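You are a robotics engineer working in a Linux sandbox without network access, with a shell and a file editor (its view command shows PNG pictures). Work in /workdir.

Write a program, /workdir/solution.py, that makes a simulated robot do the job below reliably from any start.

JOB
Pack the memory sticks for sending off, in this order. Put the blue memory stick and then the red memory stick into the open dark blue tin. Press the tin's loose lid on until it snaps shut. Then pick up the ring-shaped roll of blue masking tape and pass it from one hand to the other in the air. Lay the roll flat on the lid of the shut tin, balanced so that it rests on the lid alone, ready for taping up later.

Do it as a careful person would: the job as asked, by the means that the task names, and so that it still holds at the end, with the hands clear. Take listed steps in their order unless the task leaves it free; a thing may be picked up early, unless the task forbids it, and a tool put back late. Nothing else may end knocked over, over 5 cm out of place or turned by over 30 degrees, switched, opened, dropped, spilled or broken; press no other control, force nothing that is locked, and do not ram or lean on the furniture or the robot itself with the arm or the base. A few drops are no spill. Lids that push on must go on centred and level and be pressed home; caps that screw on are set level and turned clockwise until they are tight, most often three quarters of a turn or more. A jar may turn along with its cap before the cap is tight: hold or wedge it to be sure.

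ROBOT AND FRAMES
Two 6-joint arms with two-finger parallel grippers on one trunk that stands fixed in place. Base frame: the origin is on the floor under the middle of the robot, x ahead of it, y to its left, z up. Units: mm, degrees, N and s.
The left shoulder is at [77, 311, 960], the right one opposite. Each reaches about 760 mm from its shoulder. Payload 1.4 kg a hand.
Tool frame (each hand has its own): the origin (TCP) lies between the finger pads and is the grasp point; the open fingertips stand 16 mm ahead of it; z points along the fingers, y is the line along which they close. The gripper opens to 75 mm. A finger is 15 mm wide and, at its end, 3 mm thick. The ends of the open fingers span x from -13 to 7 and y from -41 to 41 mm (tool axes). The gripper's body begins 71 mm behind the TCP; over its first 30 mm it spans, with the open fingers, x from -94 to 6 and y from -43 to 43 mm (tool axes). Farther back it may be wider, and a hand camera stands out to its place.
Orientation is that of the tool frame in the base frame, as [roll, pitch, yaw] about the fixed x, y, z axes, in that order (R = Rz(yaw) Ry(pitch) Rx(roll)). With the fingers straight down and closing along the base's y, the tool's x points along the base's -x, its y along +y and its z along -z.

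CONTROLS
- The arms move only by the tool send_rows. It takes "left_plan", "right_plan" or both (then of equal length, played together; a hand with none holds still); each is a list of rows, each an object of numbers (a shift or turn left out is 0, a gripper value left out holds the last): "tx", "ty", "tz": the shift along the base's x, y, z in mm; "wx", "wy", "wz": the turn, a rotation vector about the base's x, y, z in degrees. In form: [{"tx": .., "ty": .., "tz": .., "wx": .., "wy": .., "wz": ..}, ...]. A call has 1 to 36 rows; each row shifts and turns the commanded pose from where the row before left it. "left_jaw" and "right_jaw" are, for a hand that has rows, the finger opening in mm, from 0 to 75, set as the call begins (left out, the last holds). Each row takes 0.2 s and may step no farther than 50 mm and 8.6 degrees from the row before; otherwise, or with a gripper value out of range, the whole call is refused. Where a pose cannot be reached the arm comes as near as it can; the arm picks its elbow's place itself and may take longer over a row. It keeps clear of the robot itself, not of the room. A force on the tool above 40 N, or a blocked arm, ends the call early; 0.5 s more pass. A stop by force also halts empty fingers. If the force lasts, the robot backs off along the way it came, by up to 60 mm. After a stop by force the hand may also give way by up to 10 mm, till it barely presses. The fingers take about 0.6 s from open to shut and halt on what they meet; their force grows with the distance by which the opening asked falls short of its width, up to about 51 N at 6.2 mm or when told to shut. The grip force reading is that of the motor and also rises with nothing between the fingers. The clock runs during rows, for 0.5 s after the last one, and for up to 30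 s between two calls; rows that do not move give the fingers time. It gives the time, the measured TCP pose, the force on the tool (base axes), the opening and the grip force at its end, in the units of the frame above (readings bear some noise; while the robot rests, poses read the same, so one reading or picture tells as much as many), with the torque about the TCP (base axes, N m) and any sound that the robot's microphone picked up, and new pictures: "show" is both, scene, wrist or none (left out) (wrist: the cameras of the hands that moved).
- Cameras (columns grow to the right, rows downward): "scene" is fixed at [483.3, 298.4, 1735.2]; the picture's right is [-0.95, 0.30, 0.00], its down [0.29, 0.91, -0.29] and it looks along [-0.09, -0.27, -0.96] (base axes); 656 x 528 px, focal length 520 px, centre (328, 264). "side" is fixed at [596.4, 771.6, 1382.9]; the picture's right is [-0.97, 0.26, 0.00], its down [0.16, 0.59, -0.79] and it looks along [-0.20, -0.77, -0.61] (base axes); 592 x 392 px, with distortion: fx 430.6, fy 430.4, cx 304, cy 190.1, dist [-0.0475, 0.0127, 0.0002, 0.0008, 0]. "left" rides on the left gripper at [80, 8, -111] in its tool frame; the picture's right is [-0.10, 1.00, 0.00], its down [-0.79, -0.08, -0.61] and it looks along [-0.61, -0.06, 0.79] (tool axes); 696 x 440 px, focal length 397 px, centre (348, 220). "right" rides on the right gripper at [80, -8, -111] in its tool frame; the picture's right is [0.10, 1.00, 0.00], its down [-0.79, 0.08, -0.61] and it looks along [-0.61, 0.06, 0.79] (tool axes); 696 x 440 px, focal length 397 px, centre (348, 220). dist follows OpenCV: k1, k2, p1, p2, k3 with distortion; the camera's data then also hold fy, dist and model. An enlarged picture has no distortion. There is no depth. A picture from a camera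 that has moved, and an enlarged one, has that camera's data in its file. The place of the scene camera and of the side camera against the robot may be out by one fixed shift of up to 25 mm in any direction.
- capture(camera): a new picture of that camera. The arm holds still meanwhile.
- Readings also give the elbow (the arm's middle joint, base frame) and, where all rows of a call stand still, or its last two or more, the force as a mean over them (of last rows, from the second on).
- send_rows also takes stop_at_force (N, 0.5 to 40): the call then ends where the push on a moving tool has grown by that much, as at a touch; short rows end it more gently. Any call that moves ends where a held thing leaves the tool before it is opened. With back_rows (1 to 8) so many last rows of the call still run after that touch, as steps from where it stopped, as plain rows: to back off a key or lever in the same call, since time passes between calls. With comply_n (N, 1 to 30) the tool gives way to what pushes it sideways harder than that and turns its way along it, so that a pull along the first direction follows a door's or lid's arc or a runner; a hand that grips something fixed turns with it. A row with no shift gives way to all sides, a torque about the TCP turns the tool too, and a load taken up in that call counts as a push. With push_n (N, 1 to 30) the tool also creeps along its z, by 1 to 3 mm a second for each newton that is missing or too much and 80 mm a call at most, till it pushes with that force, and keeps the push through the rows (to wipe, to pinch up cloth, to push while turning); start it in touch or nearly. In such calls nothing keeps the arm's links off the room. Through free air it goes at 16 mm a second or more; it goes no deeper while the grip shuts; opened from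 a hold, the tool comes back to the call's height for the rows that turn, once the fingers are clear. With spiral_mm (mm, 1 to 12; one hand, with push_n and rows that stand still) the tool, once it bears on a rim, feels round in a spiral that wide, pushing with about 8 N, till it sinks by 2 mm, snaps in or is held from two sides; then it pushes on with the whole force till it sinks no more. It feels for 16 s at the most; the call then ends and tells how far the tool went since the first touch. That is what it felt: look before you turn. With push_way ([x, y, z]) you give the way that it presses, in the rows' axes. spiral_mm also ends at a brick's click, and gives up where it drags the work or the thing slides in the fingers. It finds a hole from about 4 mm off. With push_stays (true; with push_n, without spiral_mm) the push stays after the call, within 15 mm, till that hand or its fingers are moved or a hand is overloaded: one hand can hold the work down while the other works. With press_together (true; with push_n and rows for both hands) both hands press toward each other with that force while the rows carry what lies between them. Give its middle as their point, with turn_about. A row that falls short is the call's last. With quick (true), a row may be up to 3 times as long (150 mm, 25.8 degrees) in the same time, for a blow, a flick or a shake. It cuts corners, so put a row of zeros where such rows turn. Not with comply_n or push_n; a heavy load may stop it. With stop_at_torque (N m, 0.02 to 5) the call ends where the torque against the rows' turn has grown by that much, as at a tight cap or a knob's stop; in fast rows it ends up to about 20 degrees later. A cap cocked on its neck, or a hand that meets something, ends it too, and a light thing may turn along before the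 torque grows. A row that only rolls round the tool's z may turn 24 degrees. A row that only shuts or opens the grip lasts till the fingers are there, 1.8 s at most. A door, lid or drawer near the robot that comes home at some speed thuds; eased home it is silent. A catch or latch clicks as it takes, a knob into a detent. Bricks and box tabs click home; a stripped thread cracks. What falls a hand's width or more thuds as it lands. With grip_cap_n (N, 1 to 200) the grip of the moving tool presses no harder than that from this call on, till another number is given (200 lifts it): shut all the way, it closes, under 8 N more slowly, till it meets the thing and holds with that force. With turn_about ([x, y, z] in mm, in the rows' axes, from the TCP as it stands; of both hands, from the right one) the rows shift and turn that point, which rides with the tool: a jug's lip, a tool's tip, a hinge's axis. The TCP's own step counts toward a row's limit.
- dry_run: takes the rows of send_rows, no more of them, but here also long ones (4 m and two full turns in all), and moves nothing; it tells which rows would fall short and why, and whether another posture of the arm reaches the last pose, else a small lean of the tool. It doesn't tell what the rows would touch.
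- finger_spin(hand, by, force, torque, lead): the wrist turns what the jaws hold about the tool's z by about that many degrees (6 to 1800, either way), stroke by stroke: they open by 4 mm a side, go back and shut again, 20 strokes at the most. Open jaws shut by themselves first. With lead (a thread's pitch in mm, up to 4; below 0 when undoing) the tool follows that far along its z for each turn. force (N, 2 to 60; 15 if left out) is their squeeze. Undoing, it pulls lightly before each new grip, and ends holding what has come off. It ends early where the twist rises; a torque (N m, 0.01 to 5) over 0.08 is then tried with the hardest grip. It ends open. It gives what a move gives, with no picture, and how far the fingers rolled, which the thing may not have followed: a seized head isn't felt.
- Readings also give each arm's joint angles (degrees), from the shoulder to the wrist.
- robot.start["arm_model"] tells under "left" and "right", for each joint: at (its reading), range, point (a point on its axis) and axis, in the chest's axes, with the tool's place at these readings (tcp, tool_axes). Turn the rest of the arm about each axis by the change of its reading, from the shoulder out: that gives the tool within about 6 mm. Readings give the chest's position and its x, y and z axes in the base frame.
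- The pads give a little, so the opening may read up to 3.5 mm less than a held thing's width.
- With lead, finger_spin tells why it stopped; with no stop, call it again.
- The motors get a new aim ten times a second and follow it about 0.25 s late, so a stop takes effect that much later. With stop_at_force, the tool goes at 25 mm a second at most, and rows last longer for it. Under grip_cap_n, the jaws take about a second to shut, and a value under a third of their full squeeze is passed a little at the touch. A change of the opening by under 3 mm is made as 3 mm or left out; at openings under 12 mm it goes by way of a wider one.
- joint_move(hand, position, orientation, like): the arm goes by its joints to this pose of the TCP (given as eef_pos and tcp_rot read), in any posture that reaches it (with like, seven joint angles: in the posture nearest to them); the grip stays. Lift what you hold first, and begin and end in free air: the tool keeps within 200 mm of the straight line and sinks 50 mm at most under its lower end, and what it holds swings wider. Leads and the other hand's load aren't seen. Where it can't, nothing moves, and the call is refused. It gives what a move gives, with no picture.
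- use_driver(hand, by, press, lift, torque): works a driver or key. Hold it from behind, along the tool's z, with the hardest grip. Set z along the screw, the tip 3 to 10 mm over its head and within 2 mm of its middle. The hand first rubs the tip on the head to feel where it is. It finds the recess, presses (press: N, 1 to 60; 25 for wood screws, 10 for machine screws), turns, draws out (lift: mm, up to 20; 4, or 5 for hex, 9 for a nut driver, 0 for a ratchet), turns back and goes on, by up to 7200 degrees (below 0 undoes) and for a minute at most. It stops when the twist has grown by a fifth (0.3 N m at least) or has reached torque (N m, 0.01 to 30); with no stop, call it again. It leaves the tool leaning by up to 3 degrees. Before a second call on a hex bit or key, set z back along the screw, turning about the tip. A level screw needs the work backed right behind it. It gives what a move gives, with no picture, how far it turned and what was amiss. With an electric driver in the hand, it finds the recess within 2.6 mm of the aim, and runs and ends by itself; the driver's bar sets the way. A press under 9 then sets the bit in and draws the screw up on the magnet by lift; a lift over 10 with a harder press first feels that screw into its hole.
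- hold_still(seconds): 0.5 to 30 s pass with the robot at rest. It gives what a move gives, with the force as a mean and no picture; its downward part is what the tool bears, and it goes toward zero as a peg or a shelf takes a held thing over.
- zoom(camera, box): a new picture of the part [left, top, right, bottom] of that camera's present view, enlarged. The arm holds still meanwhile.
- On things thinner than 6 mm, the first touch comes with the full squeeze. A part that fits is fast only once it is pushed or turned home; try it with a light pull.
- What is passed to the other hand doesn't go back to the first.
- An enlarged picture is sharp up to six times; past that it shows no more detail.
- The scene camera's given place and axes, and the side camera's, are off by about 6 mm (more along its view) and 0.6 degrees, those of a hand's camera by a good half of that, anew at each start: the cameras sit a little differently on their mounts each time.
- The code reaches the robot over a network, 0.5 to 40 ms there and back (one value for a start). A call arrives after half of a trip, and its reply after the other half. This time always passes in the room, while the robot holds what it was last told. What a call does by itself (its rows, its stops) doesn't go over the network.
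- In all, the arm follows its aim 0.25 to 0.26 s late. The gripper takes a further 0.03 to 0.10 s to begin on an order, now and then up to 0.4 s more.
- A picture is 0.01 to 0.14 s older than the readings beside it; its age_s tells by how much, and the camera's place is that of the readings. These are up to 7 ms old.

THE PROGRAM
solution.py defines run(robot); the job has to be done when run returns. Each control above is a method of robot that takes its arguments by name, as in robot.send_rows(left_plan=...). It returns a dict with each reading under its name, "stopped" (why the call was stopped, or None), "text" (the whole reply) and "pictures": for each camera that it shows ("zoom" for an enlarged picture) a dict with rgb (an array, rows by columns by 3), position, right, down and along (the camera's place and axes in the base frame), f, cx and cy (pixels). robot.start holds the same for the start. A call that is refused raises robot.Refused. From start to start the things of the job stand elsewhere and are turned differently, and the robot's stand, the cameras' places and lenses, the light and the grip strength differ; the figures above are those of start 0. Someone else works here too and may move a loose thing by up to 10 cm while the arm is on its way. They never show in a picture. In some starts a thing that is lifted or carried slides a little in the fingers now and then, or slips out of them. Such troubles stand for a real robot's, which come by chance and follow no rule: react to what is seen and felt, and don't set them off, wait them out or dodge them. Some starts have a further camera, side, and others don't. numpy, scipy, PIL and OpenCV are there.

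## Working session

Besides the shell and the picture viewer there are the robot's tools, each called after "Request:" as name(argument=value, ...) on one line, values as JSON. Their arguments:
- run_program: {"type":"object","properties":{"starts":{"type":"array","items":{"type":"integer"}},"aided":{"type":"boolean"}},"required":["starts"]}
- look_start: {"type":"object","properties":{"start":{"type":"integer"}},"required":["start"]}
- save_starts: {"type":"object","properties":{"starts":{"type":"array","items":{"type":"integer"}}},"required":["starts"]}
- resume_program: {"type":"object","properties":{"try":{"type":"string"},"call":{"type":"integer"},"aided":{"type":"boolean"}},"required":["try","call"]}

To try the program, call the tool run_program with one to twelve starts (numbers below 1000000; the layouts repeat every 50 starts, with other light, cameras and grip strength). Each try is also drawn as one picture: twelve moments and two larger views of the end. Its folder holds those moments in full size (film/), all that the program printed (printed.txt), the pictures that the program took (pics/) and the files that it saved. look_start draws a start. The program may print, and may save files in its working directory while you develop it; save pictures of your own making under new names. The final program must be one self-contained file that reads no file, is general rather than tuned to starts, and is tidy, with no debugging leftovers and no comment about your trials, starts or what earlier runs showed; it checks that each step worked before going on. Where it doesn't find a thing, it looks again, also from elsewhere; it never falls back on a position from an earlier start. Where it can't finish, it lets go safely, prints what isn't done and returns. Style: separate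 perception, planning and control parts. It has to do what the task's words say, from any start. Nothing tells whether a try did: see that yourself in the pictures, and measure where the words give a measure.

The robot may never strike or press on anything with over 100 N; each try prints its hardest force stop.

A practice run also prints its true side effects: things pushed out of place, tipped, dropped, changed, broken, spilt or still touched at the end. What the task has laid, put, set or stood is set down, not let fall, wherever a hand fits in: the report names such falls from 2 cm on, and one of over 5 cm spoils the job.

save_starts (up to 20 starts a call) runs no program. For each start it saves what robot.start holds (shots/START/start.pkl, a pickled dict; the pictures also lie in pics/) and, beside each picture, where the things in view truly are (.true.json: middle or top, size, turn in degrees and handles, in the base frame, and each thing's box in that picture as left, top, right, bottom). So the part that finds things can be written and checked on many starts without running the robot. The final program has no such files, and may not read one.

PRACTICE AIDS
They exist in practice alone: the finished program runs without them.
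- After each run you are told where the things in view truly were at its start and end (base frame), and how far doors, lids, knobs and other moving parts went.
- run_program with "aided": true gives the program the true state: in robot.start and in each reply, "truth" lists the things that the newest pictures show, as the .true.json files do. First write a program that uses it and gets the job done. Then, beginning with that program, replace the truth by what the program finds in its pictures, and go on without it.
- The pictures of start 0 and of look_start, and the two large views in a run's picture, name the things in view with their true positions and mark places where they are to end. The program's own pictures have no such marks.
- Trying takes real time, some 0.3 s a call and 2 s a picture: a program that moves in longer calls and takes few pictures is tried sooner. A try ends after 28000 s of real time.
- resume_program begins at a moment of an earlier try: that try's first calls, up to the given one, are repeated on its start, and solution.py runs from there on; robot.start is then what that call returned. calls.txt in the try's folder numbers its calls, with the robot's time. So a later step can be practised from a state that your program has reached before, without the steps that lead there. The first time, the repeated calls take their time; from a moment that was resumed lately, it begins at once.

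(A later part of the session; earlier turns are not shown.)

```bash
cd /workdir; cat src/p0_head.py src/p1_shapes.py
```

```text
"""Pack two memory sticks into a tin, press its lid on and lay a roll of tape on the lid.

Units: mm, degrees, N.  Poses are 4 x 4 matrices in the base frame unless named otherwise.
Parts: geometry, perception, planning, control, and the job itself.
"""
import functools
import itertools
from dataclasses import dataclass, replace

import cv2
import numpy as np
from scipy.spatial.transform import Rotation

HANDS = ("left", "right")


class StepFailed(Exception):
    """A step did not work; the text says why."""


# ======================================================================================
# Geometry
# ======================================================================================

def turn(vector):
    """Rotation matrix of a rotation vector."""
    return cv2.Rodrigues(np.radians(np.asarray(vector, float)))[0]


def turn_vector(matrix):
    axis = np.array([matrix[2, 1] - matrix[1, 2], matrix[0, 2] - matrix[2, 0], matrix[1, 0] - matrix[0, 1]]) / 2
    sine, cosine = np.linalg.norm(axis), (np.trace(matrix) - 1) / 2
    if cosine < -0.9:
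        return Rotation.from_matrix(matrix).as_rotvec(degrees=True)
    return axis * np.degrees(np.arctan2(sine, cosine)) / max(sine, 1e-12)


def pose(position=(0, 0, 0), rotation=None):
    result = np.eye(4)
    result[:3, 3] = position
    if rotation is not None:
        result[:3, :3] = rotation
    return result


def flat_pose(x, y, z, yaw):
    return pose((x, y, z), turn((0, 0, yaw)))


def inverse(frame):
    return pose(-frame[:3, :3].T @ frame[:3, 3], frame[:3, :3].T)


def carry(frame, points):
    return np.asarray(points, float) @ frame[:3, :3].T + frame[:3, 3]


def nudged(frame, change):
    """The frame shifted by change[:3] and turned about its own origin by change[3:]."""
    return pose(frame[:3, 3] + change[:3], turn(change[3:]) @ frame[:3, :3])


def shifted(frame, shift):
    return pose(frame[:3, 3] + shift, frame[:3, :3])


def raised(frame, height):
    return shifted(frame, (0, 0, height))


def difference(goal, frame):
    """The change that nudges frame onto goal."""
    return np.r_[goal[:3, 3] - frame[:3, 3], turn_vector(goal[:3, :3] @ frame[:3, :3].T)]


def yaw_of(frame):
    return np.degrees(np.arctan2(frame[1, 0], frame[0, 0]))


def tilt_of(frame):
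    return np.degrees(np.arccos(min(1.0, abs(frame[2, 2]))))


def wrap(angle, period=360):
    return (angle + period / 2) % period - period / 2


def length(vector):
    return float(np.linalg.norm(vector))


def box(xs, ys, zs):
    return np.array(list(itertools.product(xs, ys, zs)), float)


def outside_by(x, y, size_x, size_y, radius):
    """Signed distance to a rounded rectangle."""
    dx, dy = np.abs(x) - size_x / 2 + radius, np.abs(y) - size_y / 2 + radius
    return np.hypot(np.maximum(dx, 0), np.maximum(dy, 0)) + np.minimum(np.maximum(dx, dy), 0) - radius


def rounded_loop(size_x, size_y, radius, z, spacing=2.0):
    """Points and outward normals round a rounded rectangle (a circle if radius is half the size)."""
    points, normals = [], []
    half = np.array([size_x, size_y]) / 2 - radius
    corners = half * np.array([(1, 1), (-1, 1), (-1, -1), (1, -1)])
    for k, corner in enumerate(corners):
        count = max(2, round(radius * np.pi / 2 / spacing))
        for angle in np.pi / 2 * (k + (np.arange(count) + 0.5) / count):
            normals.append((np.cos(angle), np.sin(angle)))
            points.append(corner + radius * np.array(normals[-1]))
        side = np.round([np.cos(np.pi / 2 * (k + 1)), np.sin(np.pi / 2 * (k + 1))])
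        edge = corners[(k + 1) % 4] - corner
        count = round(length(edge) / spacing)
        for part in (np.arange(count) + 0.5) / max(count, 1):
            normals.append(side)
            points.append(corner + radius * side + part * edge)
    column = np.ones((len(points), 1))
    return np.hstack([points, z * column]), np.hstack([normals, 0 * column])


def rounded_solid(size_x, size_y, radius, levels, spacing=2.0):
    """Surface points of an upright solid; levels are (inset, z)."""
    return np.vstack([rounded_loop(size_x - 2 * inset, size_y - 2 * inset,
                                   max(radius - inset, 0.1), z, spacing)[0] for inset, z in levels])


class Kinematics:
    """Closed-form model of one arm, with its link sizes taken from the robot's own description."""

    MOVING = [0, 1, 3, 4, 5, 6]

    def __init__(self, model, chest):
        points = np.array(model["point"]) + chest
        axes = np.array(model["axis"])
        upper, fore = points[3] - points[1], points[4] - points[3]
        wrist = points[5] + axes[5] * ((points[4] - points[5]) @ axes[5])
        self.base = np.array([*points[0][:2], 0.0])
        self.sign = np.sign(axes[0][2])
        self.shoulder = np.array([length(points[1][:2] - points[0][:2]), 0, points[1][2]])
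        self.links = length(upper), length(fore), length(wrist - points[4])
        self.crook = model["at"][3] - np.degrees(np.arccos(upper @ fore / length(upper) / length(fore)))
        self.wrist = np.array(model["tool_axes"]) @ (wrist - chest - model["tcp"])
        self.limits = np.array(model["range"])[self.MOVING]

    def forward(self, joints):
        heading = turn((0, 0, self.sign * joints[0]))
        pitch = joints[1] + joints[2] + joints[3]
        slopes = np.radians([joints[1], joints[1] + joints[2] - self.crook, pitch])
        wrist = self.shoulder + [np.sin(slopes) @ self.links, 0, np.cos(slopes) @ self.links]
        rotation = (heading @ turn((0, pitch, 0)) @ turn((self.sign * (joints[4] - 90), 0, 0))
                    @ turn((0, 0, self.sign * joints[5])))
        return pose(self.base + heading @ wrist - rotation @ self.wrist, rotation)

    def joints_for(self, tool):
        """Joint angles for a tool pose, or None where it is too far away."""
        upper, fore, link = self.links
        wrist = carry(tool, self.wrist) - self.base
        heading = np.degrees(np.arctan2(wrist[1], wrist[0]))
        local = turn((0, 0, -heading)) @ tool[:3, :3]
        pitch = np.arctan2(local[0, 2], local[2, 2]) % (2 * np.pi)
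        swing = np.degrees(np.arcsin(np.clip(-local[1, 2], -1, 1)))
        roll = np.degrees(np.arctan2(local[1, 0], local[1, 1]))
        out = np.hypot(wrist[0], wrist[1]) - self.shoulder[0] - link * np.sin(pitch)
        up = wrist[2] - self.shoulder[2] - link * np.cos(pitch)
        cosine = (out ** 2 + up ** 2 - upper ** 2 - fore ** 2) / (2 * upper * fore)
        if abs(cosine) > 1:
            return None
        bend = np.arccos(cosine)
        lift = np.degrees(np.arctan2(out, up) - np.arctan2(fore * np.sin(bend), upper + fore * cosine))
        elbow = np.degrees(bend) + self.crook
        return np.array([self.sign * heading, lift, elbow, np.degrees(pitch) - lift - elbow,
                         90 + self.sign * swing, self.sign * roll])

    def room(self, joints):
        """Degrees left to the nearest joint limit or to a straight elbow."""
        return min((joints - self.limits[:, 0]).min(), (self.limits[:, 1] - joints).min(),
                   (joints[2] - self.crook - 6) / 2)

    def slack(self, tool):
        joints = self.joints_for(tool)
        return -99.0 if joints is None else self.room(joints)


# ======================================================================================
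# Perception: what the things and the gripper look like
# ======================================================================================

NOMINAL_DESK_Z = 750.0      # first guess only: the hand cameras measure it
TIP = np.array([0.85, 0, 16])   # midway between the fingertips, in the tool frame
OPEN = 75.0


@dataclass
class Line:
    """A line on a thing that shows in pictures."""
    points: np.ndarray
    normals: np.ndarray
    kind: str               # "border" of the thing's colour, a "step" from dark to bright, or a bright "ridge"
    facing: float = 0       # seen only where its normal faces to (or, below 0, from) the camera by this cosine
    spread: float = 0.15    # how well the model knows its place
    colour: str = ""        # inside a border, if not the thing's own


@dataclass
class Shape:
    """A thing, with its origin in the middle of its underside and x along its length."""
    size: tuple
    radius: float           # of its corners
    body: np.ndarray
    colour: str
    lines: tuple = ()
    outline: bool = True    # whether the silhouette of body is a dependable line
    period: int = 360       # it looks the same when turned by this; 0 if round
    wall: float = 0.0       # thickness of its wall if it is hollow
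    pieces: tuple = ()      # convex parts, if one can look through it


def make_stick(colour):
    """The coloured body lies toward +x; the metal plug takes the other 12 mm."""
    body = rounded_solid(43.5, 17.6, 1.7, [(1, 0), (0, 1), (0, 6.9), (1, 7.9)]) + (6, 0, 0)
    return Shape((56, 18, 8), 2, body, colour)


def make_roll():
    points, normals = rounded_loop(82.3, 82.3, 41.15, 24.9, 3)
    section = box((41, 56.5), (0,), (0, 25))
    pieces = [np.vstack([section @ turn((0, 0, angle + step)) for step in (0, 15)]) for angle in range(0, 360, 15)]
    return Shape((112, 112, 25), 56, rounded_solid(111.7, 111.7, 55.85, [(0, 0), (0, 24.8)], 3), "tape",
                 (Line(points, -normals, "border"),), period=0, wall=18, pieces=tuple(pieces))


def lid_print(z):
    """The white frame and the red band that are printed on the lid."""
    band, normals = rounded_loop(14.65, 48.0, 0.1, z)
    straight = np.abs(normals).max(1) == 1
    return (Line(*rounded_loop(72.85, 39.8, 2.5, z), "ridge", spread=0.03),
            Line(band[straight] - (32.55, 0, 0), normals[straight], "border", spread=0.2, colour="reddish"))


SHAPES = {
    "blue stick": make_stick("blue"),
    "red stick": make_stick("red"),
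    "tin": Shape((94, 59, 17), 12, rounded_solid(94, 59, 12, [(1.5, 0), (0, 2), (0, 17)]), "dark",
                 (Line(*rounded_loop(93.1, 58.0, 12, 16.2), "border", facing=-0.03),
                  Line(*rounded_loop(87.7, 52.6, 11, 15.8), "step", facing=0.35, spread=0.8),
                  Line(*rounded_loop(88.8, 53.7, 9.8, 1.85), "step", facing=0.35, spread=0.4)),
                 outline=False, period=180, wall=3),
    "lid": Shape((96, 61, 3), 13, rounded_solid(96, 61, 13, [(0, 0), (0, 2), (1, 3)]), "dark",
                 lid_print(3), outline=False),
    "shut tin": Shape((96, 61, 20), 13, rounded_solid(96, 61, 13, [(2.5, 0), (0, 17), (0, 19), (1, 20)]), "dark",
                      (*lid_print(20), Line(*rounded_loop(95.6, 60.6, 13, 19.2), "border", facing=-0.03, spread=0.3)),
                      outline=False),
    "roll": make_roll(),
}
STICKS = ("blue stick", "red stick")
TIN_FLOOR = 4.0
TIN_MOUTH = rounded_loop(88, 53, 9.5, 16.5)[0]


def tool_pose(tip, heading, pitch, swing=0.0):
    """The tool with its fingertips at tip, pointing down and by pitch along the heading, away from its camera."""
    rotation = turn((0, 0, heading)) @ turn((swing, 0, 0)) @ turn((0, 180 - pitch, 0))
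    return pose(tip - rotation @ TIP, rotation)


def finger_end(side, opening):
    """Corners of the last 21 mm of a finger, in the tool frame."""
    corners = ((5.85, 16, 2.45), (6.65, 15, 2.45), (-4.95, 16, 2.45), (6.35, -5, 6.3), (-23.1, -5, 6.3))
    return np.array([(x, side * (opening / 2 + out), z) for x, z, thick in corners for out in (0, thick)])


def finger_root(side, opening):
    corners = ((6.4, -5, 6.3), (-23.1, -5, 6.3), (7, -45, 22), (-65, -45, 22), (7, -72, 24), (-94, -72, 24))
    return np.array([(x, side * (opening / 2 + out), z) for x, z, thick in corners for out in (0, thick)])


def gripper_parts(opening):
    """Convex pieces of the gripper, in the tool frame."""
    fingers = [part(side, opening) for part in (finger_end, finger_root) for side in (-1, 1)]
    return fingers + [box((7, -94), (-50, 50), (-61, -90)), box((-10, -78), (-34, 34), (-90, -200))]


CAMERA_BOX = box((66, 102), (-22, 22), (-100, -134))


# ======================================================================================
# Perception: pictures
# ======================================================================================

# The colours that may meet at the border of a thing; one named twice stands against any other.
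BORDERS = {"blue": [("blue", "blue"), ("not wood", "wood")], "red": [("red", "red"), ("not wood", "wood")],
           "tape": [("tape", "tape"), ("dark", "wood")], "dark": [("dark", "wood")], "black": [("black", "wood")],
           "reddish": [("reddish", "reddish")]}


def soft(value, width):
    """A smooth step from 0 to 1 as value passes 0."""
    return (0.5 + 0.5 * np.tanh(value / (2 * width))).astype(np.float32)


def without_holes(values):
    """A colour map with the gaps filled that lettering leaves in it."""
    outlines = cv2.findContours((values > 0.5).astype(np.uint8), cv2.RETR_EXTERNAL, cv2.CHAIN_APPROX_SIMPLE)[0]
    return cv2.erode(cv2.drawContours(np.zeros_like(values), outlines, -1, 1.0, cv2.FILLED), np.ones((3, 3), np.uint8))


class Picture:
    """A camera picture with maps of the colours that matter, balanced against the desk's wood."""

    def __init__(self, data, wood=None):
        left, _, right = np.linalg.svd(np.c_[data["right"], data["down"], data["along"]])
        self.pose = pose(data["position"], left @ right)
        self.focal = np.array([data["f"], data.get("fy", data["f"])])
        self.centre = np.array([data["cx"], data["cy"]])
        self.distortion = data.get("dist")
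        self.rgb = np.asarray(data["rgb"], np.float32)
        self.height, self.width = self.rgb.shape[:2]
        smooth = cv2.GaussianBlur(self.rgb, (0, 0), 0.8) + 4
        r, g, b = cv2.split(smooth)
        wooden = (r > 0.9 * g) & (r < 1.5 * g) & (g > 1.1 * b) & (g < 2.0 * b) & (r > 80)
        if wooden.mean() > 0.03:
            wood = np.median(smooth[wooden], axis=0)
        self.wood = np.array([210.0, 175.0, 115.0]) if wood is None else wood
        r, g, b = cv2.split(np.log(smooth / self.wood).astype(np.float32))
        light, redness = (r + g + b) / 3, r - g + 0.5 * np.clip(b - g, 0, 0.3)       # glare turns red to pink
        self.maps = {
            "wood": soft(0.32 - (b - r), 0.05) * soft(0.25 - redness, 0.04) * soft(light + 1.6, 0.1)
            * soft(r - g + 0.2, 0.04) * soft(b - r + 0.7, 0.1),
            "blue": soft(b - r - 0.85, 0.1) * soft(b - g - 0.66 + 0.3 * np.clip(light + 0.8, -1, 0), 0.04),
            "tape": soft(b - r - 0.7, 0.08) * soft(b - g - 0.55, 0.03),
            "cool": soft(b - r - 0.85, 0.1),
            "red": soft(redness - 0.31, 0.05) * soft(r + 2.2, 0.1),
            "reddish": soft(redness - 0.14, 0.025) * soft(r + 2.2, 0.1),
            "dark": np.maximum(soft(b - r - 0.42, 0.05), soft(-1.6 - light, 0.15)),
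            "black": soft(-0.7 - light, 0.1),
            "light": light,
        }
        self.maps["not wood"] = 1 - self.maps["wood"]
        for colour in ("blue", "red"):
            self.maps[colour] = np.maximum(self.maps[colour], without_holes(self.maps[colour]) - self.maps["wood"])

    def project(self, points):
        """Pixels of points given in the camera's frame."""
        flat = points[..., :2] / np.maximum(points[..., 2:], 1.0)
        if self.distortion is not None:
            square = np.minimum((flat ** 2).sum(-1, keepdims=True), 2.0)
            flat = flat * (1 + self.distortion[0] * square + self.distortion[1] * square ** 2)
        return flat * self.focal + self.centre

    def cover(self, parts, margin):
        """Mask of what convex parts (camera frame) hide."""
        mask = np.zeros((self.height, self.width), np.uint8)
        for part in parts:
            if part[:, 2].min() > 5:
                cv2.fillConvexPoly(mask, cv2.convexHull(self.project(part).astype(np.int32)), 1)
        return cv2.dilate(mask, np.ones((2 * margin + 1,) * 2, np.uint8))

    def shows(self, pixels, hidden):
        inside = ((pixels > 4) & (pixels < (self.width - 4, self.height - 4))).all(1)
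        columns, rows = np.where(inside[:, None], pixels, 0).astype(int).T
        return inside & (hidden[rows, columns] == 0)

    def silhouette(self, body, view, spacing=3.0):
        """Points of a convex body on its silhouette, with the outward directions in the picture."""
        pixels = self.project(carry(view, body))
        first = cv2.convexHull(pixels.astype(np.float32), returnPoints=False)[:, 0]
        second = np.roll(first, -1)
        edges = pixels[second] - pixels[first]
        sizes = np.linalg.norm(edges, axis=1) + 1e-9
        way = np.r_[0, np.cumsum(sizes)]
        spacing = max(spacing, way[-1] / 250)
        places = np.arange(spacing / 2, way[-1], spacing)
        index = np.searchsorted(way, places) - 1
        part = ((places - way[index]) / sizes[index])[:, None]
        normals = np.c_[edges[:, 1], -edges[:, 0]] / sizes[:, None]
        normals *= np.sign((normals * (pixels[first] - pixels.mean(0))).sum())
        return body[first[index]] * (1 - part) + body[second[index]] * part, normals[index]

    def line_in_view(self, line, view):
        """The points of a line that can show, with the directions across it in the picture."""
        eye = inverse(view)[:3, 3]
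        rays = eye - line.points
        facing = (rays * line.normals).sum(1) / np.linalg.norm(rays, axis=1)
        keep = facing / line.facing > 1 if line.facing else np.full(len(rays), eye[2] > line.points[0, 2])
        points, normals = line.points[keep], line.normals[keep]
        pixels = self.project(carry(view, points))
        along = self.project(carry(view, points + np.cross((0, 0, 1), normals))) - pixels
        across = np.c_[along[:, 1], -along[:, 0]] / (np.linalg.norm(along, axis=1)[:, None] + 1e-9)
        outward = self.project(carry(view, points + normals)) - pixels
        return points, across * np.sign((across * outward).sum(1))[:, None]

    @staticmethod
    def _profiles(image, pixels, across, offsets, breadth):
        along = np.c_[-across[:, 1], across[:, 0]]
        total = 0
        for step in range(-breadth, breadth + 1):
            grid = pixels[:, None] + offsets[:, None] * across[:, None] + step * along[:, None] - 0.5
            total = total + cv2.remap(image, grid.astype(np.float32), None, cv2.INTER_LINEAR,
                                      borderMode=cv2.BORDER_REPLICATE)
        return total / (2 * breadth + 1)

    def seek(self, pixels, across, reach, kind, colour):
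        """Where a line truly lies across each predicted pixel, and whether it was found there."""
        offsets = np.arange(-np.ceil(reach) - 4, np.ceil(reach) + 4.1, 0.5)
        values = self._profiles(self.rgb, pixels, across, offsets, 3 if kind == "step" else 1)
        if kind == "ridge":
            values = values[..., 1:].mean(2)
            strength = values[:, 8:-8] - np.maximum(values[:, 3:-13], values[:, 13:-3])
        elif kind == "step":
            strength = (values[:, 9:-7] - values[:, 7:-9]).sum(2) / np.sqrt(3)
        else:
            strength = np.linalg.norm(values[:, 9:-7] - values[:, 7:-9], axis=2)
        merit = strength * np.exp(-0.5 * (offsets[8:-8] / (1.5 * reach)) ** 2)
        fitting = np.full_like(strength, kind != "border")
        for pair in BORDERS[colour] if kind == "border" else ():
            inner, outer = (self._profiles(self.maps[name], pixels, across, offsets, 1) for name in pair)
            fitting = np.maximum(fitting, inner[:, 2:-14] * (1 - outer if pair[0] == pair[1] else outer)[:, 14:-2])
        peaks = (strength[:, 1:-1] >= strength[:, :-2]) & (strength[:, 1:-1] > strength[:, 2:])
        best = (peaks * (merit * fitting)[:, 1:-1]).argmax(1) + 1
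        rows = np.arange(len(best))
        before, top, after = (strength[rows, best + k] for k in (-1, 0, 1))
        fine = np.clip(0.5 * (before - after) / np.minimum(before - 2 * top + after, -1e-6), -1, 1)
        found = peaks[rows, best - 1] & (top > 3) & (fitting[rows, best] > 0.35)
        return pixels + (offsets[8:-8][best] + 0.5 * fine)[:, None] * across, found
```

```bash
cd /workdir; cat src/p2_find.py src/p3_world.py
```

```text
# ======================================================================================
# Perception: finding things roughly
# ======================================================================================

@dataclass
class Sighting:
    frame: np.ndarray
    score: float


class TopView:
    """A picture's colour maps as seen from straight above, on a level plane."""

    def __init__(self, picture, camera, hidden, area, z, cell):
        (x0, x1), (y0, y1) = area
        self.x, self.y = np.meshgrid(np.arange(x0, x1, cell), np.arange(y0, y1, cell))
        self.eye, self.z, self.cell = camera[:3, 3], z, cell
        points = carry(inverse(camera), np.dstack([self.x, self.y, np.full_like(self.x, z)]))
        grid = (picture.project(points) - 0.5).astype(np.float32)
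        self.seen = cv2.remap((hidden == 0).astype(np.float32), grid, None, cv2.INTER_NEAREST)
        self.seen[points[..., 2] < 30] = 0
        self.maps = {name: cv2.remap(values, grid, None, cv2.INTER_LINEAR)
                     for name, values in picture.maps.items()}

    def evidence(self, name, on_desk):
        """For each region of a thing's pattern: its weight and a map from -1 (against) to 1 (for)."""
        maps = self.maps
        own = maps[SHAPES[name].colour]
        if name == "roll":
            return {"face": (0.55, 2 * own - 1), "around": (0.3, 1 - 2 * own), "bore": (0.15, 1 - 2 * own)}
        around = maps["wood"] - own if on_desk else 1 - 2 * own
        if name in ("lid", "shut tin"):
            face = 1 - 2 * (maps["wood"] + maps["red"] + maps["blue"])
            return {"face": (0.3, face), "band": (0.4, 2 * maps["reddish"] - 1), "around": (0.3, around)}
        if name == "tin":
            return {"face": (0.55, own + maps["red"] - maps["wood"]), "around": (0.45, around)}
        stroke = np.ones((int(3 / self.cell) * 2 + 1,) * 2, np.uint8)
        writing = cv2.morphologyEx(maps["light"], cv2.MORPH_TOPHAT, stroke)
        return {"face": (0.4, 2 * own - 1), "label": (0.2, np.minimum(6 * writing, 1) - 2 * maps["wood"]),
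                "plug": (0.1, 1 - 2 * (maps["wood"] + maps["red"] + maps["cool"])),
                "around": (0.3, maps["wood"] - maps["red"] - maps["tape"] if on_desk else around)}

    def pattern(self, name, yaw, smear):
        """Masks of a thing's regions; smear is where its foot shows against its top."""
        size_x, size_y, _ = SHAPES[name].size
        half = int((np.hypot(size_x, size_y) / 2 + 8 + length(smear)) / self.cell)
        x, y = np.meshgrid(*[np.arange(-half, half + 1) * self.cell] * 2)
        cos, sin = np.cos(np.radians(yaw)), np.sin(np.radians(yaw))

        def local(part):
            dx, dy = x - part * smear[0], y - part * smear[1]
            return cos * dx + sin * dy, cos * dy - sin * dx

        def edge(u, v):
            if "stick" in name:
                return np.minimum(outside_by(u - 6, v, 44, 18, 2), outside_by(u + 22, v, 12, 12, 1))
            return outside_by(u, v, size_x, size_y, SHAPES[name].radius)

        u, v = local(0)
        top = edge(u, v)
        whole = np.min([edge(*local(part)) for part in (0, 0.5, 1)], axis=0)
        regions = {"face": top < -1, "around": (whole > 1.5) & (whole < 7)}
        if name == "roll":
            regions["face"] &= top > -14
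            regions["bore"] = (top < -17) & (top > -26)
        elif name in ("lid", "shut tin"):
            band = outside_by(u + 32.7, v, 14.5, 48, 0)
            regions["band"] = band < -1
            regions["face"] &= band > 2
        elif name == "tin":
            regions["face"] &= top > -12
        else:
            regions["label"] = outside_by(u - 6, v, 32, 8, 0) < 0
            regions["plug"] = regions["face"] & (u < -18)
            regions["face"] &= (u > -15) & ~regions["label"]
        return regions

    def search(self, name, allowed, count=1, on_desk=True):
        """The best places of a thing whose top lies in this plane, best first."""
        shape = SHAPES[name]
        height = shape.size[2]
        middle = np.array([self.x.mean(), self.y.mean()])
        smear = (self.eye[:2] - middle) * height / max(self.eye[2] - self.z + height, 30)
        evidence = {region: (weight, (np.clip(values, -1, 1) * self.seen).astype(np.float32))
                    for region, (weight, values) in self.evidence(name, on_desk).items()}
        yaws = np.arange(0, shape.period, 10.0) if shape.period else np.zeros(1)
        scores = []
        for yaw in yaws:
            means = {region: cv2.filter2D(evidence[region][1], -1, mask.astype(np.float32) / max(mask.sum(), 1),
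                                          borderType=cv2.BORDER_CONSTANT)
                     for region, mask in self.pattern(name, yaw, smear).items()}
            total = sum(evidence[region][0] * mean for region, mean in means.items())
            scores.append(0.7 * total + 0.3 * np.minimum(means["face"], means["around"]))
        scores = np.array(scores)
        peaks = np.where(allowed(self.x, self.y), scores.max(0), -1)
        sightings = []
        for _ in range(count):
            row, column = np.unravel_index(peaks.argmax(), peaks.shape)
            x, y, k = self.x[row, column], self.y[row, column], scores[:, row, column].argmax()
            before, best, after = scores[[k - 1, k, (k + 1) % len(yaws)], row, column]
            yaw = yaws[k] + 5 * (before - after) / min(before - 2 * best + after, -1e-6)
            sightings.append(Sighting(flat_pose(x, y, self.z - height, yaw), float(peaks[row, column])))
            peaks[np.hypot(self.x - x, self.y - y) < 40] = -1
        return sightings


# ======================================================================================
# Perception: measuring things exactly
# ======================================================================================

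# Spreads of a thing's pose (x, y, z and the turns about them).
ROUGH = np.array([40, 40, 0.1, 0.1, 0.1, 30])       # flat, but otherwise hardly known
NUDGED = np.array([2, 2, 0, 0, 0, 2.5])             # it may have been touched
LOOSE = np.array([2, 2, 2, 3, 3, 3])                # between the fingers, or not surely flat
SLIPPED = np.array([6, 0.5, 6, 2, 12, 2])           # it may have slid between the fingers


@dataclass
class Fit:
    """A thing's pose in a camera's frame, and what its lines in the picture tell about that pose."""
    view: np.ndarray
    information: np.ndarray
    gradient: np.ndarray
    count: int              # points of its lines that were found where they belong
    support: float          # their share of those that should show


def thing_lines(picture, name, view):
    shape = SHAPES[name]
    lines = [(*picture.line_in_view(line, view), line.kind, line.colour or shape.colour, line.spread)
             for line in shape.lines]
    if shape.outline:
        lines.append((*picture.silhouette(shape.body, view), "border", shape.colour, 0.15))
    return lines


def finger_lines(picture, opening, view):
    lines = []
    for side in (-1, 1):
        points, across = picture.silhouette(finger_end(side, opening), view, 2.0)
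        lines.append((points[points[:, 2] > -2], across[points[:, 2] > -2], "border", "black", 0.05))
    return lines


def weigh_matches(picture, view, matches, scale):
    """Robust normal equations for a nudge of view; each line may lie a little off as a whole."""
    information, gradient, count = np.zeros((6, 6)), np.zeros(6), 0
    for points, across, targets, spread in matches:
        seen = carry(view, points)
        misses = ((targets - picture.project(seen)) * across).sum(1)
        zoom = picture.focal[0] / seen[:, 2:]
        push = zoom * np.c_[across, -(across * seen[:, :2]).sum(1) / seen[:, 2]]
        slopes = np.c_[push, np.radians(np.cross(seen - view[:3, 3], push)), np.ones(len(seen))]
        weights = 1 / (1 + (misses / scale) ** 2) ** 2 / max(1, len(seen) / 40) / (0.3 + spread) ** 2
        normal, pull = slopes.T @ (weights[:, None] * slopes), slopes.T @ (weights * misses)
        firmness = normal[6, 6] + 1 / ((spread * zoom.mean()) ** 2 + 0.15 ** 2)
        information += normal[:6, :6] - np.outer(normal[:6, 6], normal[:6, 6]) / firmness
        gradient += pull[:6] - normal[:6, 6] * pull[6] / firmness
        count += int((np.abs(misses - pull[6] / firmness) < 1 + spread * zoom.mean()).sum())
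    return information, gradient, count


def fit_lines(picture, lines_at, hidden, start, expected, covariance, reach):
    """Moves a model from start till its lines lie on those in the picture."""
    view, firmness = start, np.linalg.inv(covariance + 1e-4 * np.eye(6))
    for reach in np.geomspace(max(reach, 3), 2.5, 5):
        matches, due = [], 0
        for points, across, kind, colour, spread in lines_at(view):
            pixels = picture.project(carry(view, points))
            shown = picture.shows(pixels, hidden)
            if shown.sum() >= 5:
                targets, found = picture.seek(pixels[shown], across[shown], reach, kind, colour)
                due += shown.sum()
                if found.any():
                    matches.append((points[shown][found], across[shown][found], targets[found], spread))
        for scale in reach * np.array([1, 0.7, 0.5, 0.4]):
            information, gradient, _ = weigh_matches(picture, view, matches, scale)
            view = nudged(view, np.linalg.solve(information + firmness,
                                                gradient + firmness @ difference(expected, view)))
    information, gradient, count = weigh_matches(picture, view, matches, 1.0)
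    return Fit(view, information, gradient, count, count / max(due, 1))


class World:
    """A Kalman filter over where the things lie and how far the arms' readings and the cameras are out."""

    JOINTS = np.array([1.0, 1.5, 2.5, 3.0, 1.5, 2.5])       # error of the joint readings
    DRIFT = np.array([0.12, 0.12, 0.15, 0.4, 0.3, 0.4])     # its change from one posture to another
    WOBBLE = np.array([1.4, 1.4, 1.4, 0.4, 0.4, 0.4])       # error of the tool that changes as it moves
    HAND_MOUNT = np.array([4, 4, 4, 0.4, 0.4, 0.4])         # error of a camera's given place
    FIXED_MOUNT = np.array([18, 18, 18, 0.7, 0.7, 0.7])

    def __init__(self, start):
        chest = np.array(start["chest position"])
        self.kinematics = {hand: Kinematics(start["arm_model"][hand], chest) for hand in HANDS}
        self.fixed_cameras = [camera for camera in ("scene", "side") if camera in start["pictures"]]
        spreads = {"desk": [5.0], **{name: ROUGH for name in SHAPES}}
        spreads.update({(camera, "mount"): self.FIXED_MOUNT for camera in self.fixed_cameras})
        for hand in HANDS:
            spreads.update({(hand, "joints"): self.JOINTS, (hand, "wobble"): self.WOBBLE,
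                            (hand, "mount"): self.HAND_MOUNT})
        ends = np.cumsum([len(spread) for spread in spreads.values()])
        self.part = {key: slice(end - len(spreads[key]), end) for key, end in zip(spreads, ends)}
        self.state = np.zeros(ends[-1])
        self.covariance = np.diag(np.concatenate(list(spreads.values())) ** 2)
        self.anchors = {}       # for each thing: what bears it (the desk, a hand, the tin) and its pose there
        self.readings, self.joints, self.openings, self.elbows = {}, {}, {}, {}
        self.note(start)
        self.measured_at = dict(self.joints)
        self.mounts = {camera: Picture(start["pictures"][camera]).pose for camera in (*HANDS, *self.fixed_cameras)}
        for hand in HANDS:
            self.mounts[hand] = inverse(self.readings[hand]) @ self.mounts[hand]
            self._bound_errors(hand)

    def _bound_errors(self, hand):
        """The joints' errors largely cancel at the fingertips, which lie within millimetres of their reading."""
        arm = self.kinematics[hand]
        joints = arm.joints_for(tool_pose(arm.base + (420, 0, NOMINAL_DESK_Z), 0, 15))
        near = Fit(arm.forward(joints), np.diag([1, 1, 1, 0, 0, 0]) / 4.0 ** 2, np.zeros(6), 0, 1.0)
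        self.absorb(lambda state: arm.forward(joints + self.joint_errors(hand, state)), near)

    def note(self, reply):
        for hand in HANDS:
            rotation = Rotation.from_euler("xyz", reply[f"{hand}_tcp_rot"], degrees=True).as_matrix()
            self.joints[hand] = np.array(reply[f"{hand}_joint angles"])[Kinematics.MOVING]
            self.note_reading(hand, pose(reply[f"{hand}_eef_pos"], rotation))
            self.openings[hand] = reply[f"{hand}_opening"]
            self.elbows[hand] = np.array(reply[f"{hand}_elbow"])

    def note_reading(self, hand, reading):
        self.readings[hand] = reading
        joints = self.kinematics[hand].joints_for(reading)
        if joints is not None:
            self.joints[hand] = joints

    def _value(self, key, state=None):
        return (self.state if state is None else state)[self.part[key]]

    def desk(self, state=None):
        return NOMINAL_DESK_Z + self._value("desk", state)[0]

    def joint_errors(self, hand, state=None):
        return self._value((hand, "joints"), state)

    def tool(self, hand, state=None):
        frame = self.kinematics[hand].forward(self.joints[hand] + self.joint_errors(hand, state))
        return nudged(frame, self._value((hand, "wobble"), state))

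    def joints_for(self, hand, tool):
        """The joint readings at which the tool truly has this pose; None if it is too far away."""
        joints = self.kinematics[hand].joints_for(nudged(tool, -self._value((hand, "wobble"))))
        return None if joints is None else joints - self.joint_errors(hand)

    def slack(self, hand, tool):
        joints = self.joints_for(hand, tool)
        return -99.0 if joints is None else self.kinematics[hand].room(joints)

    def wrist_as_read(self, hand, tool):
        """Where the robot takes a wrist to be when the tool truly has this pose."""
        arm = self.kinematics[hand]
        return carry(arm.forward(self.joints_for(hand, tool)), arm.wrist)

    def mount(self, camera, state=None):
        return nudged(self.mounts[camera], self._value((camera, "mount"), state))

    def camera(self, camera, state=None):
        mount = self.mount(camera, state)
        return self.tool(camera, state) @ mount if camera in HANDS else mount

    def frame(self, name, state=None):
        """The pose of the desk's top, of a hand or of a thing."""
        if name == "desk":
            return pose((0, 0, self.desk(state)))
        if name in HANDS:
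            return self.tool(name, state)
        if name not in self.anchors:
            raise StepFailed(f"the {name} has been lost track of")
        return self.frame(self.bearer(name), state) @ self.on_bearer(name, state)

    def bearer(self, name):
        return self.anchors[name][0] if name in self.anchors else None

    def on_bearer(self, name, state=None):
        return nudged(self.anchors[name][1], self._value(name, state))

    def moves_with(self, name, other):
        return name == other or name in self.anchors and self.moves_with(self.bearer(name), other)

    def load(self, hand):
        return next((name for name in self.anchors if self.bearer(name) == hand), None)

    def put(self, name, frame, bearer, spread):
        """Begins anew with a thing at this pose."""
        self.anchors[name] = bearer, inverse(self.frame(bearer)) @ frame
        part = self.part[name]
        self.state[part] = self.covariance[part, :] = self.covariance[:, part] = 0
        self.loosen(name, spread)

    def forget(self, name):
        for other in [other for other in self.anchors if self.bearer(other) == name]:
            self.forget(other)
        self.anchors.pop(name, None)

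    def loosen(self, key, spread):
        self.covariance[self.part[key], self.part[key]] += np.diag(np.square(spread))

    def allow_for_motion(self):
        """What was learned about an arm fades as its posture changes."""
        for hand in HANDS:
            way = np.abs(self.joints[hand] - self.measured_at[hand]).max()
            if way > 0.2:
                kept, part = 0.93 * np.exp(-way / 25), self.part[hand, "wobble"]
                self.state[part] *= kept
                self.covariance[part, :] *= kept
                self.covariance[:, part] *= kept
                self.loosen((hand, "wobble"), self.WOBBLE * np.sqrt(1 - kept ** 2))
                self.loosen((hand, "joints"), self.DRIFT * np.sqrt(min(way, 90) / 60))
                self.measured_at[hand] = self.joints[hand]

    def view_of(self, name, camera):
        return lambda state: inverse(self.camera(camera, state)) @ self.frame(name, state)

    @staticmethod
    def _slopes(view_at, state):
        view = view_at(state)
        return np.array([difference(view_at(state + 0.01 * unit), view) / 0.01 for unit in np.eye(len(state))]).T

    def expect(self, view_at):
        """The pose that view_at gives for the present state, and its covariance."""
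        slopes = self._slopes(view_at, self.state)
        return view_at(self.state), slopes @ self.covariance @ slopes.T

    @staticmethod
    def surprise(fit, view, covariance):
        """By how many standard deviations a fit departs from an expected pose."""
        information = fit.information + 1e-4 * np.eye(6)
        pull = fit.gradient - fit.information @ difference(view, fit.view)
        return np.sqrt(abs(pull @ np.linalg.solve(information + information @ covariance @ information, pull)))

    def absorb(self, view_at, fit):
        state = self.state
        for _ in range(2):
            slopes = self._slopes(view_at, state)
            miss = difference(view_at(state), fit.view) + slopes @ (self.state - state)
            spread = self.covariance @ slopes.T
            gain = spread @ np.linalg.inv(np.eye(6) + fit.information @ slopes @ spread)
            state = self.state + gain @ (fit.gradient - fit.information @ miss)
        covariance = self.covariance - gain @ fit.information @ spread.T
        self.state, self.covariance = state, (covariance + covariance.T) / 2
```

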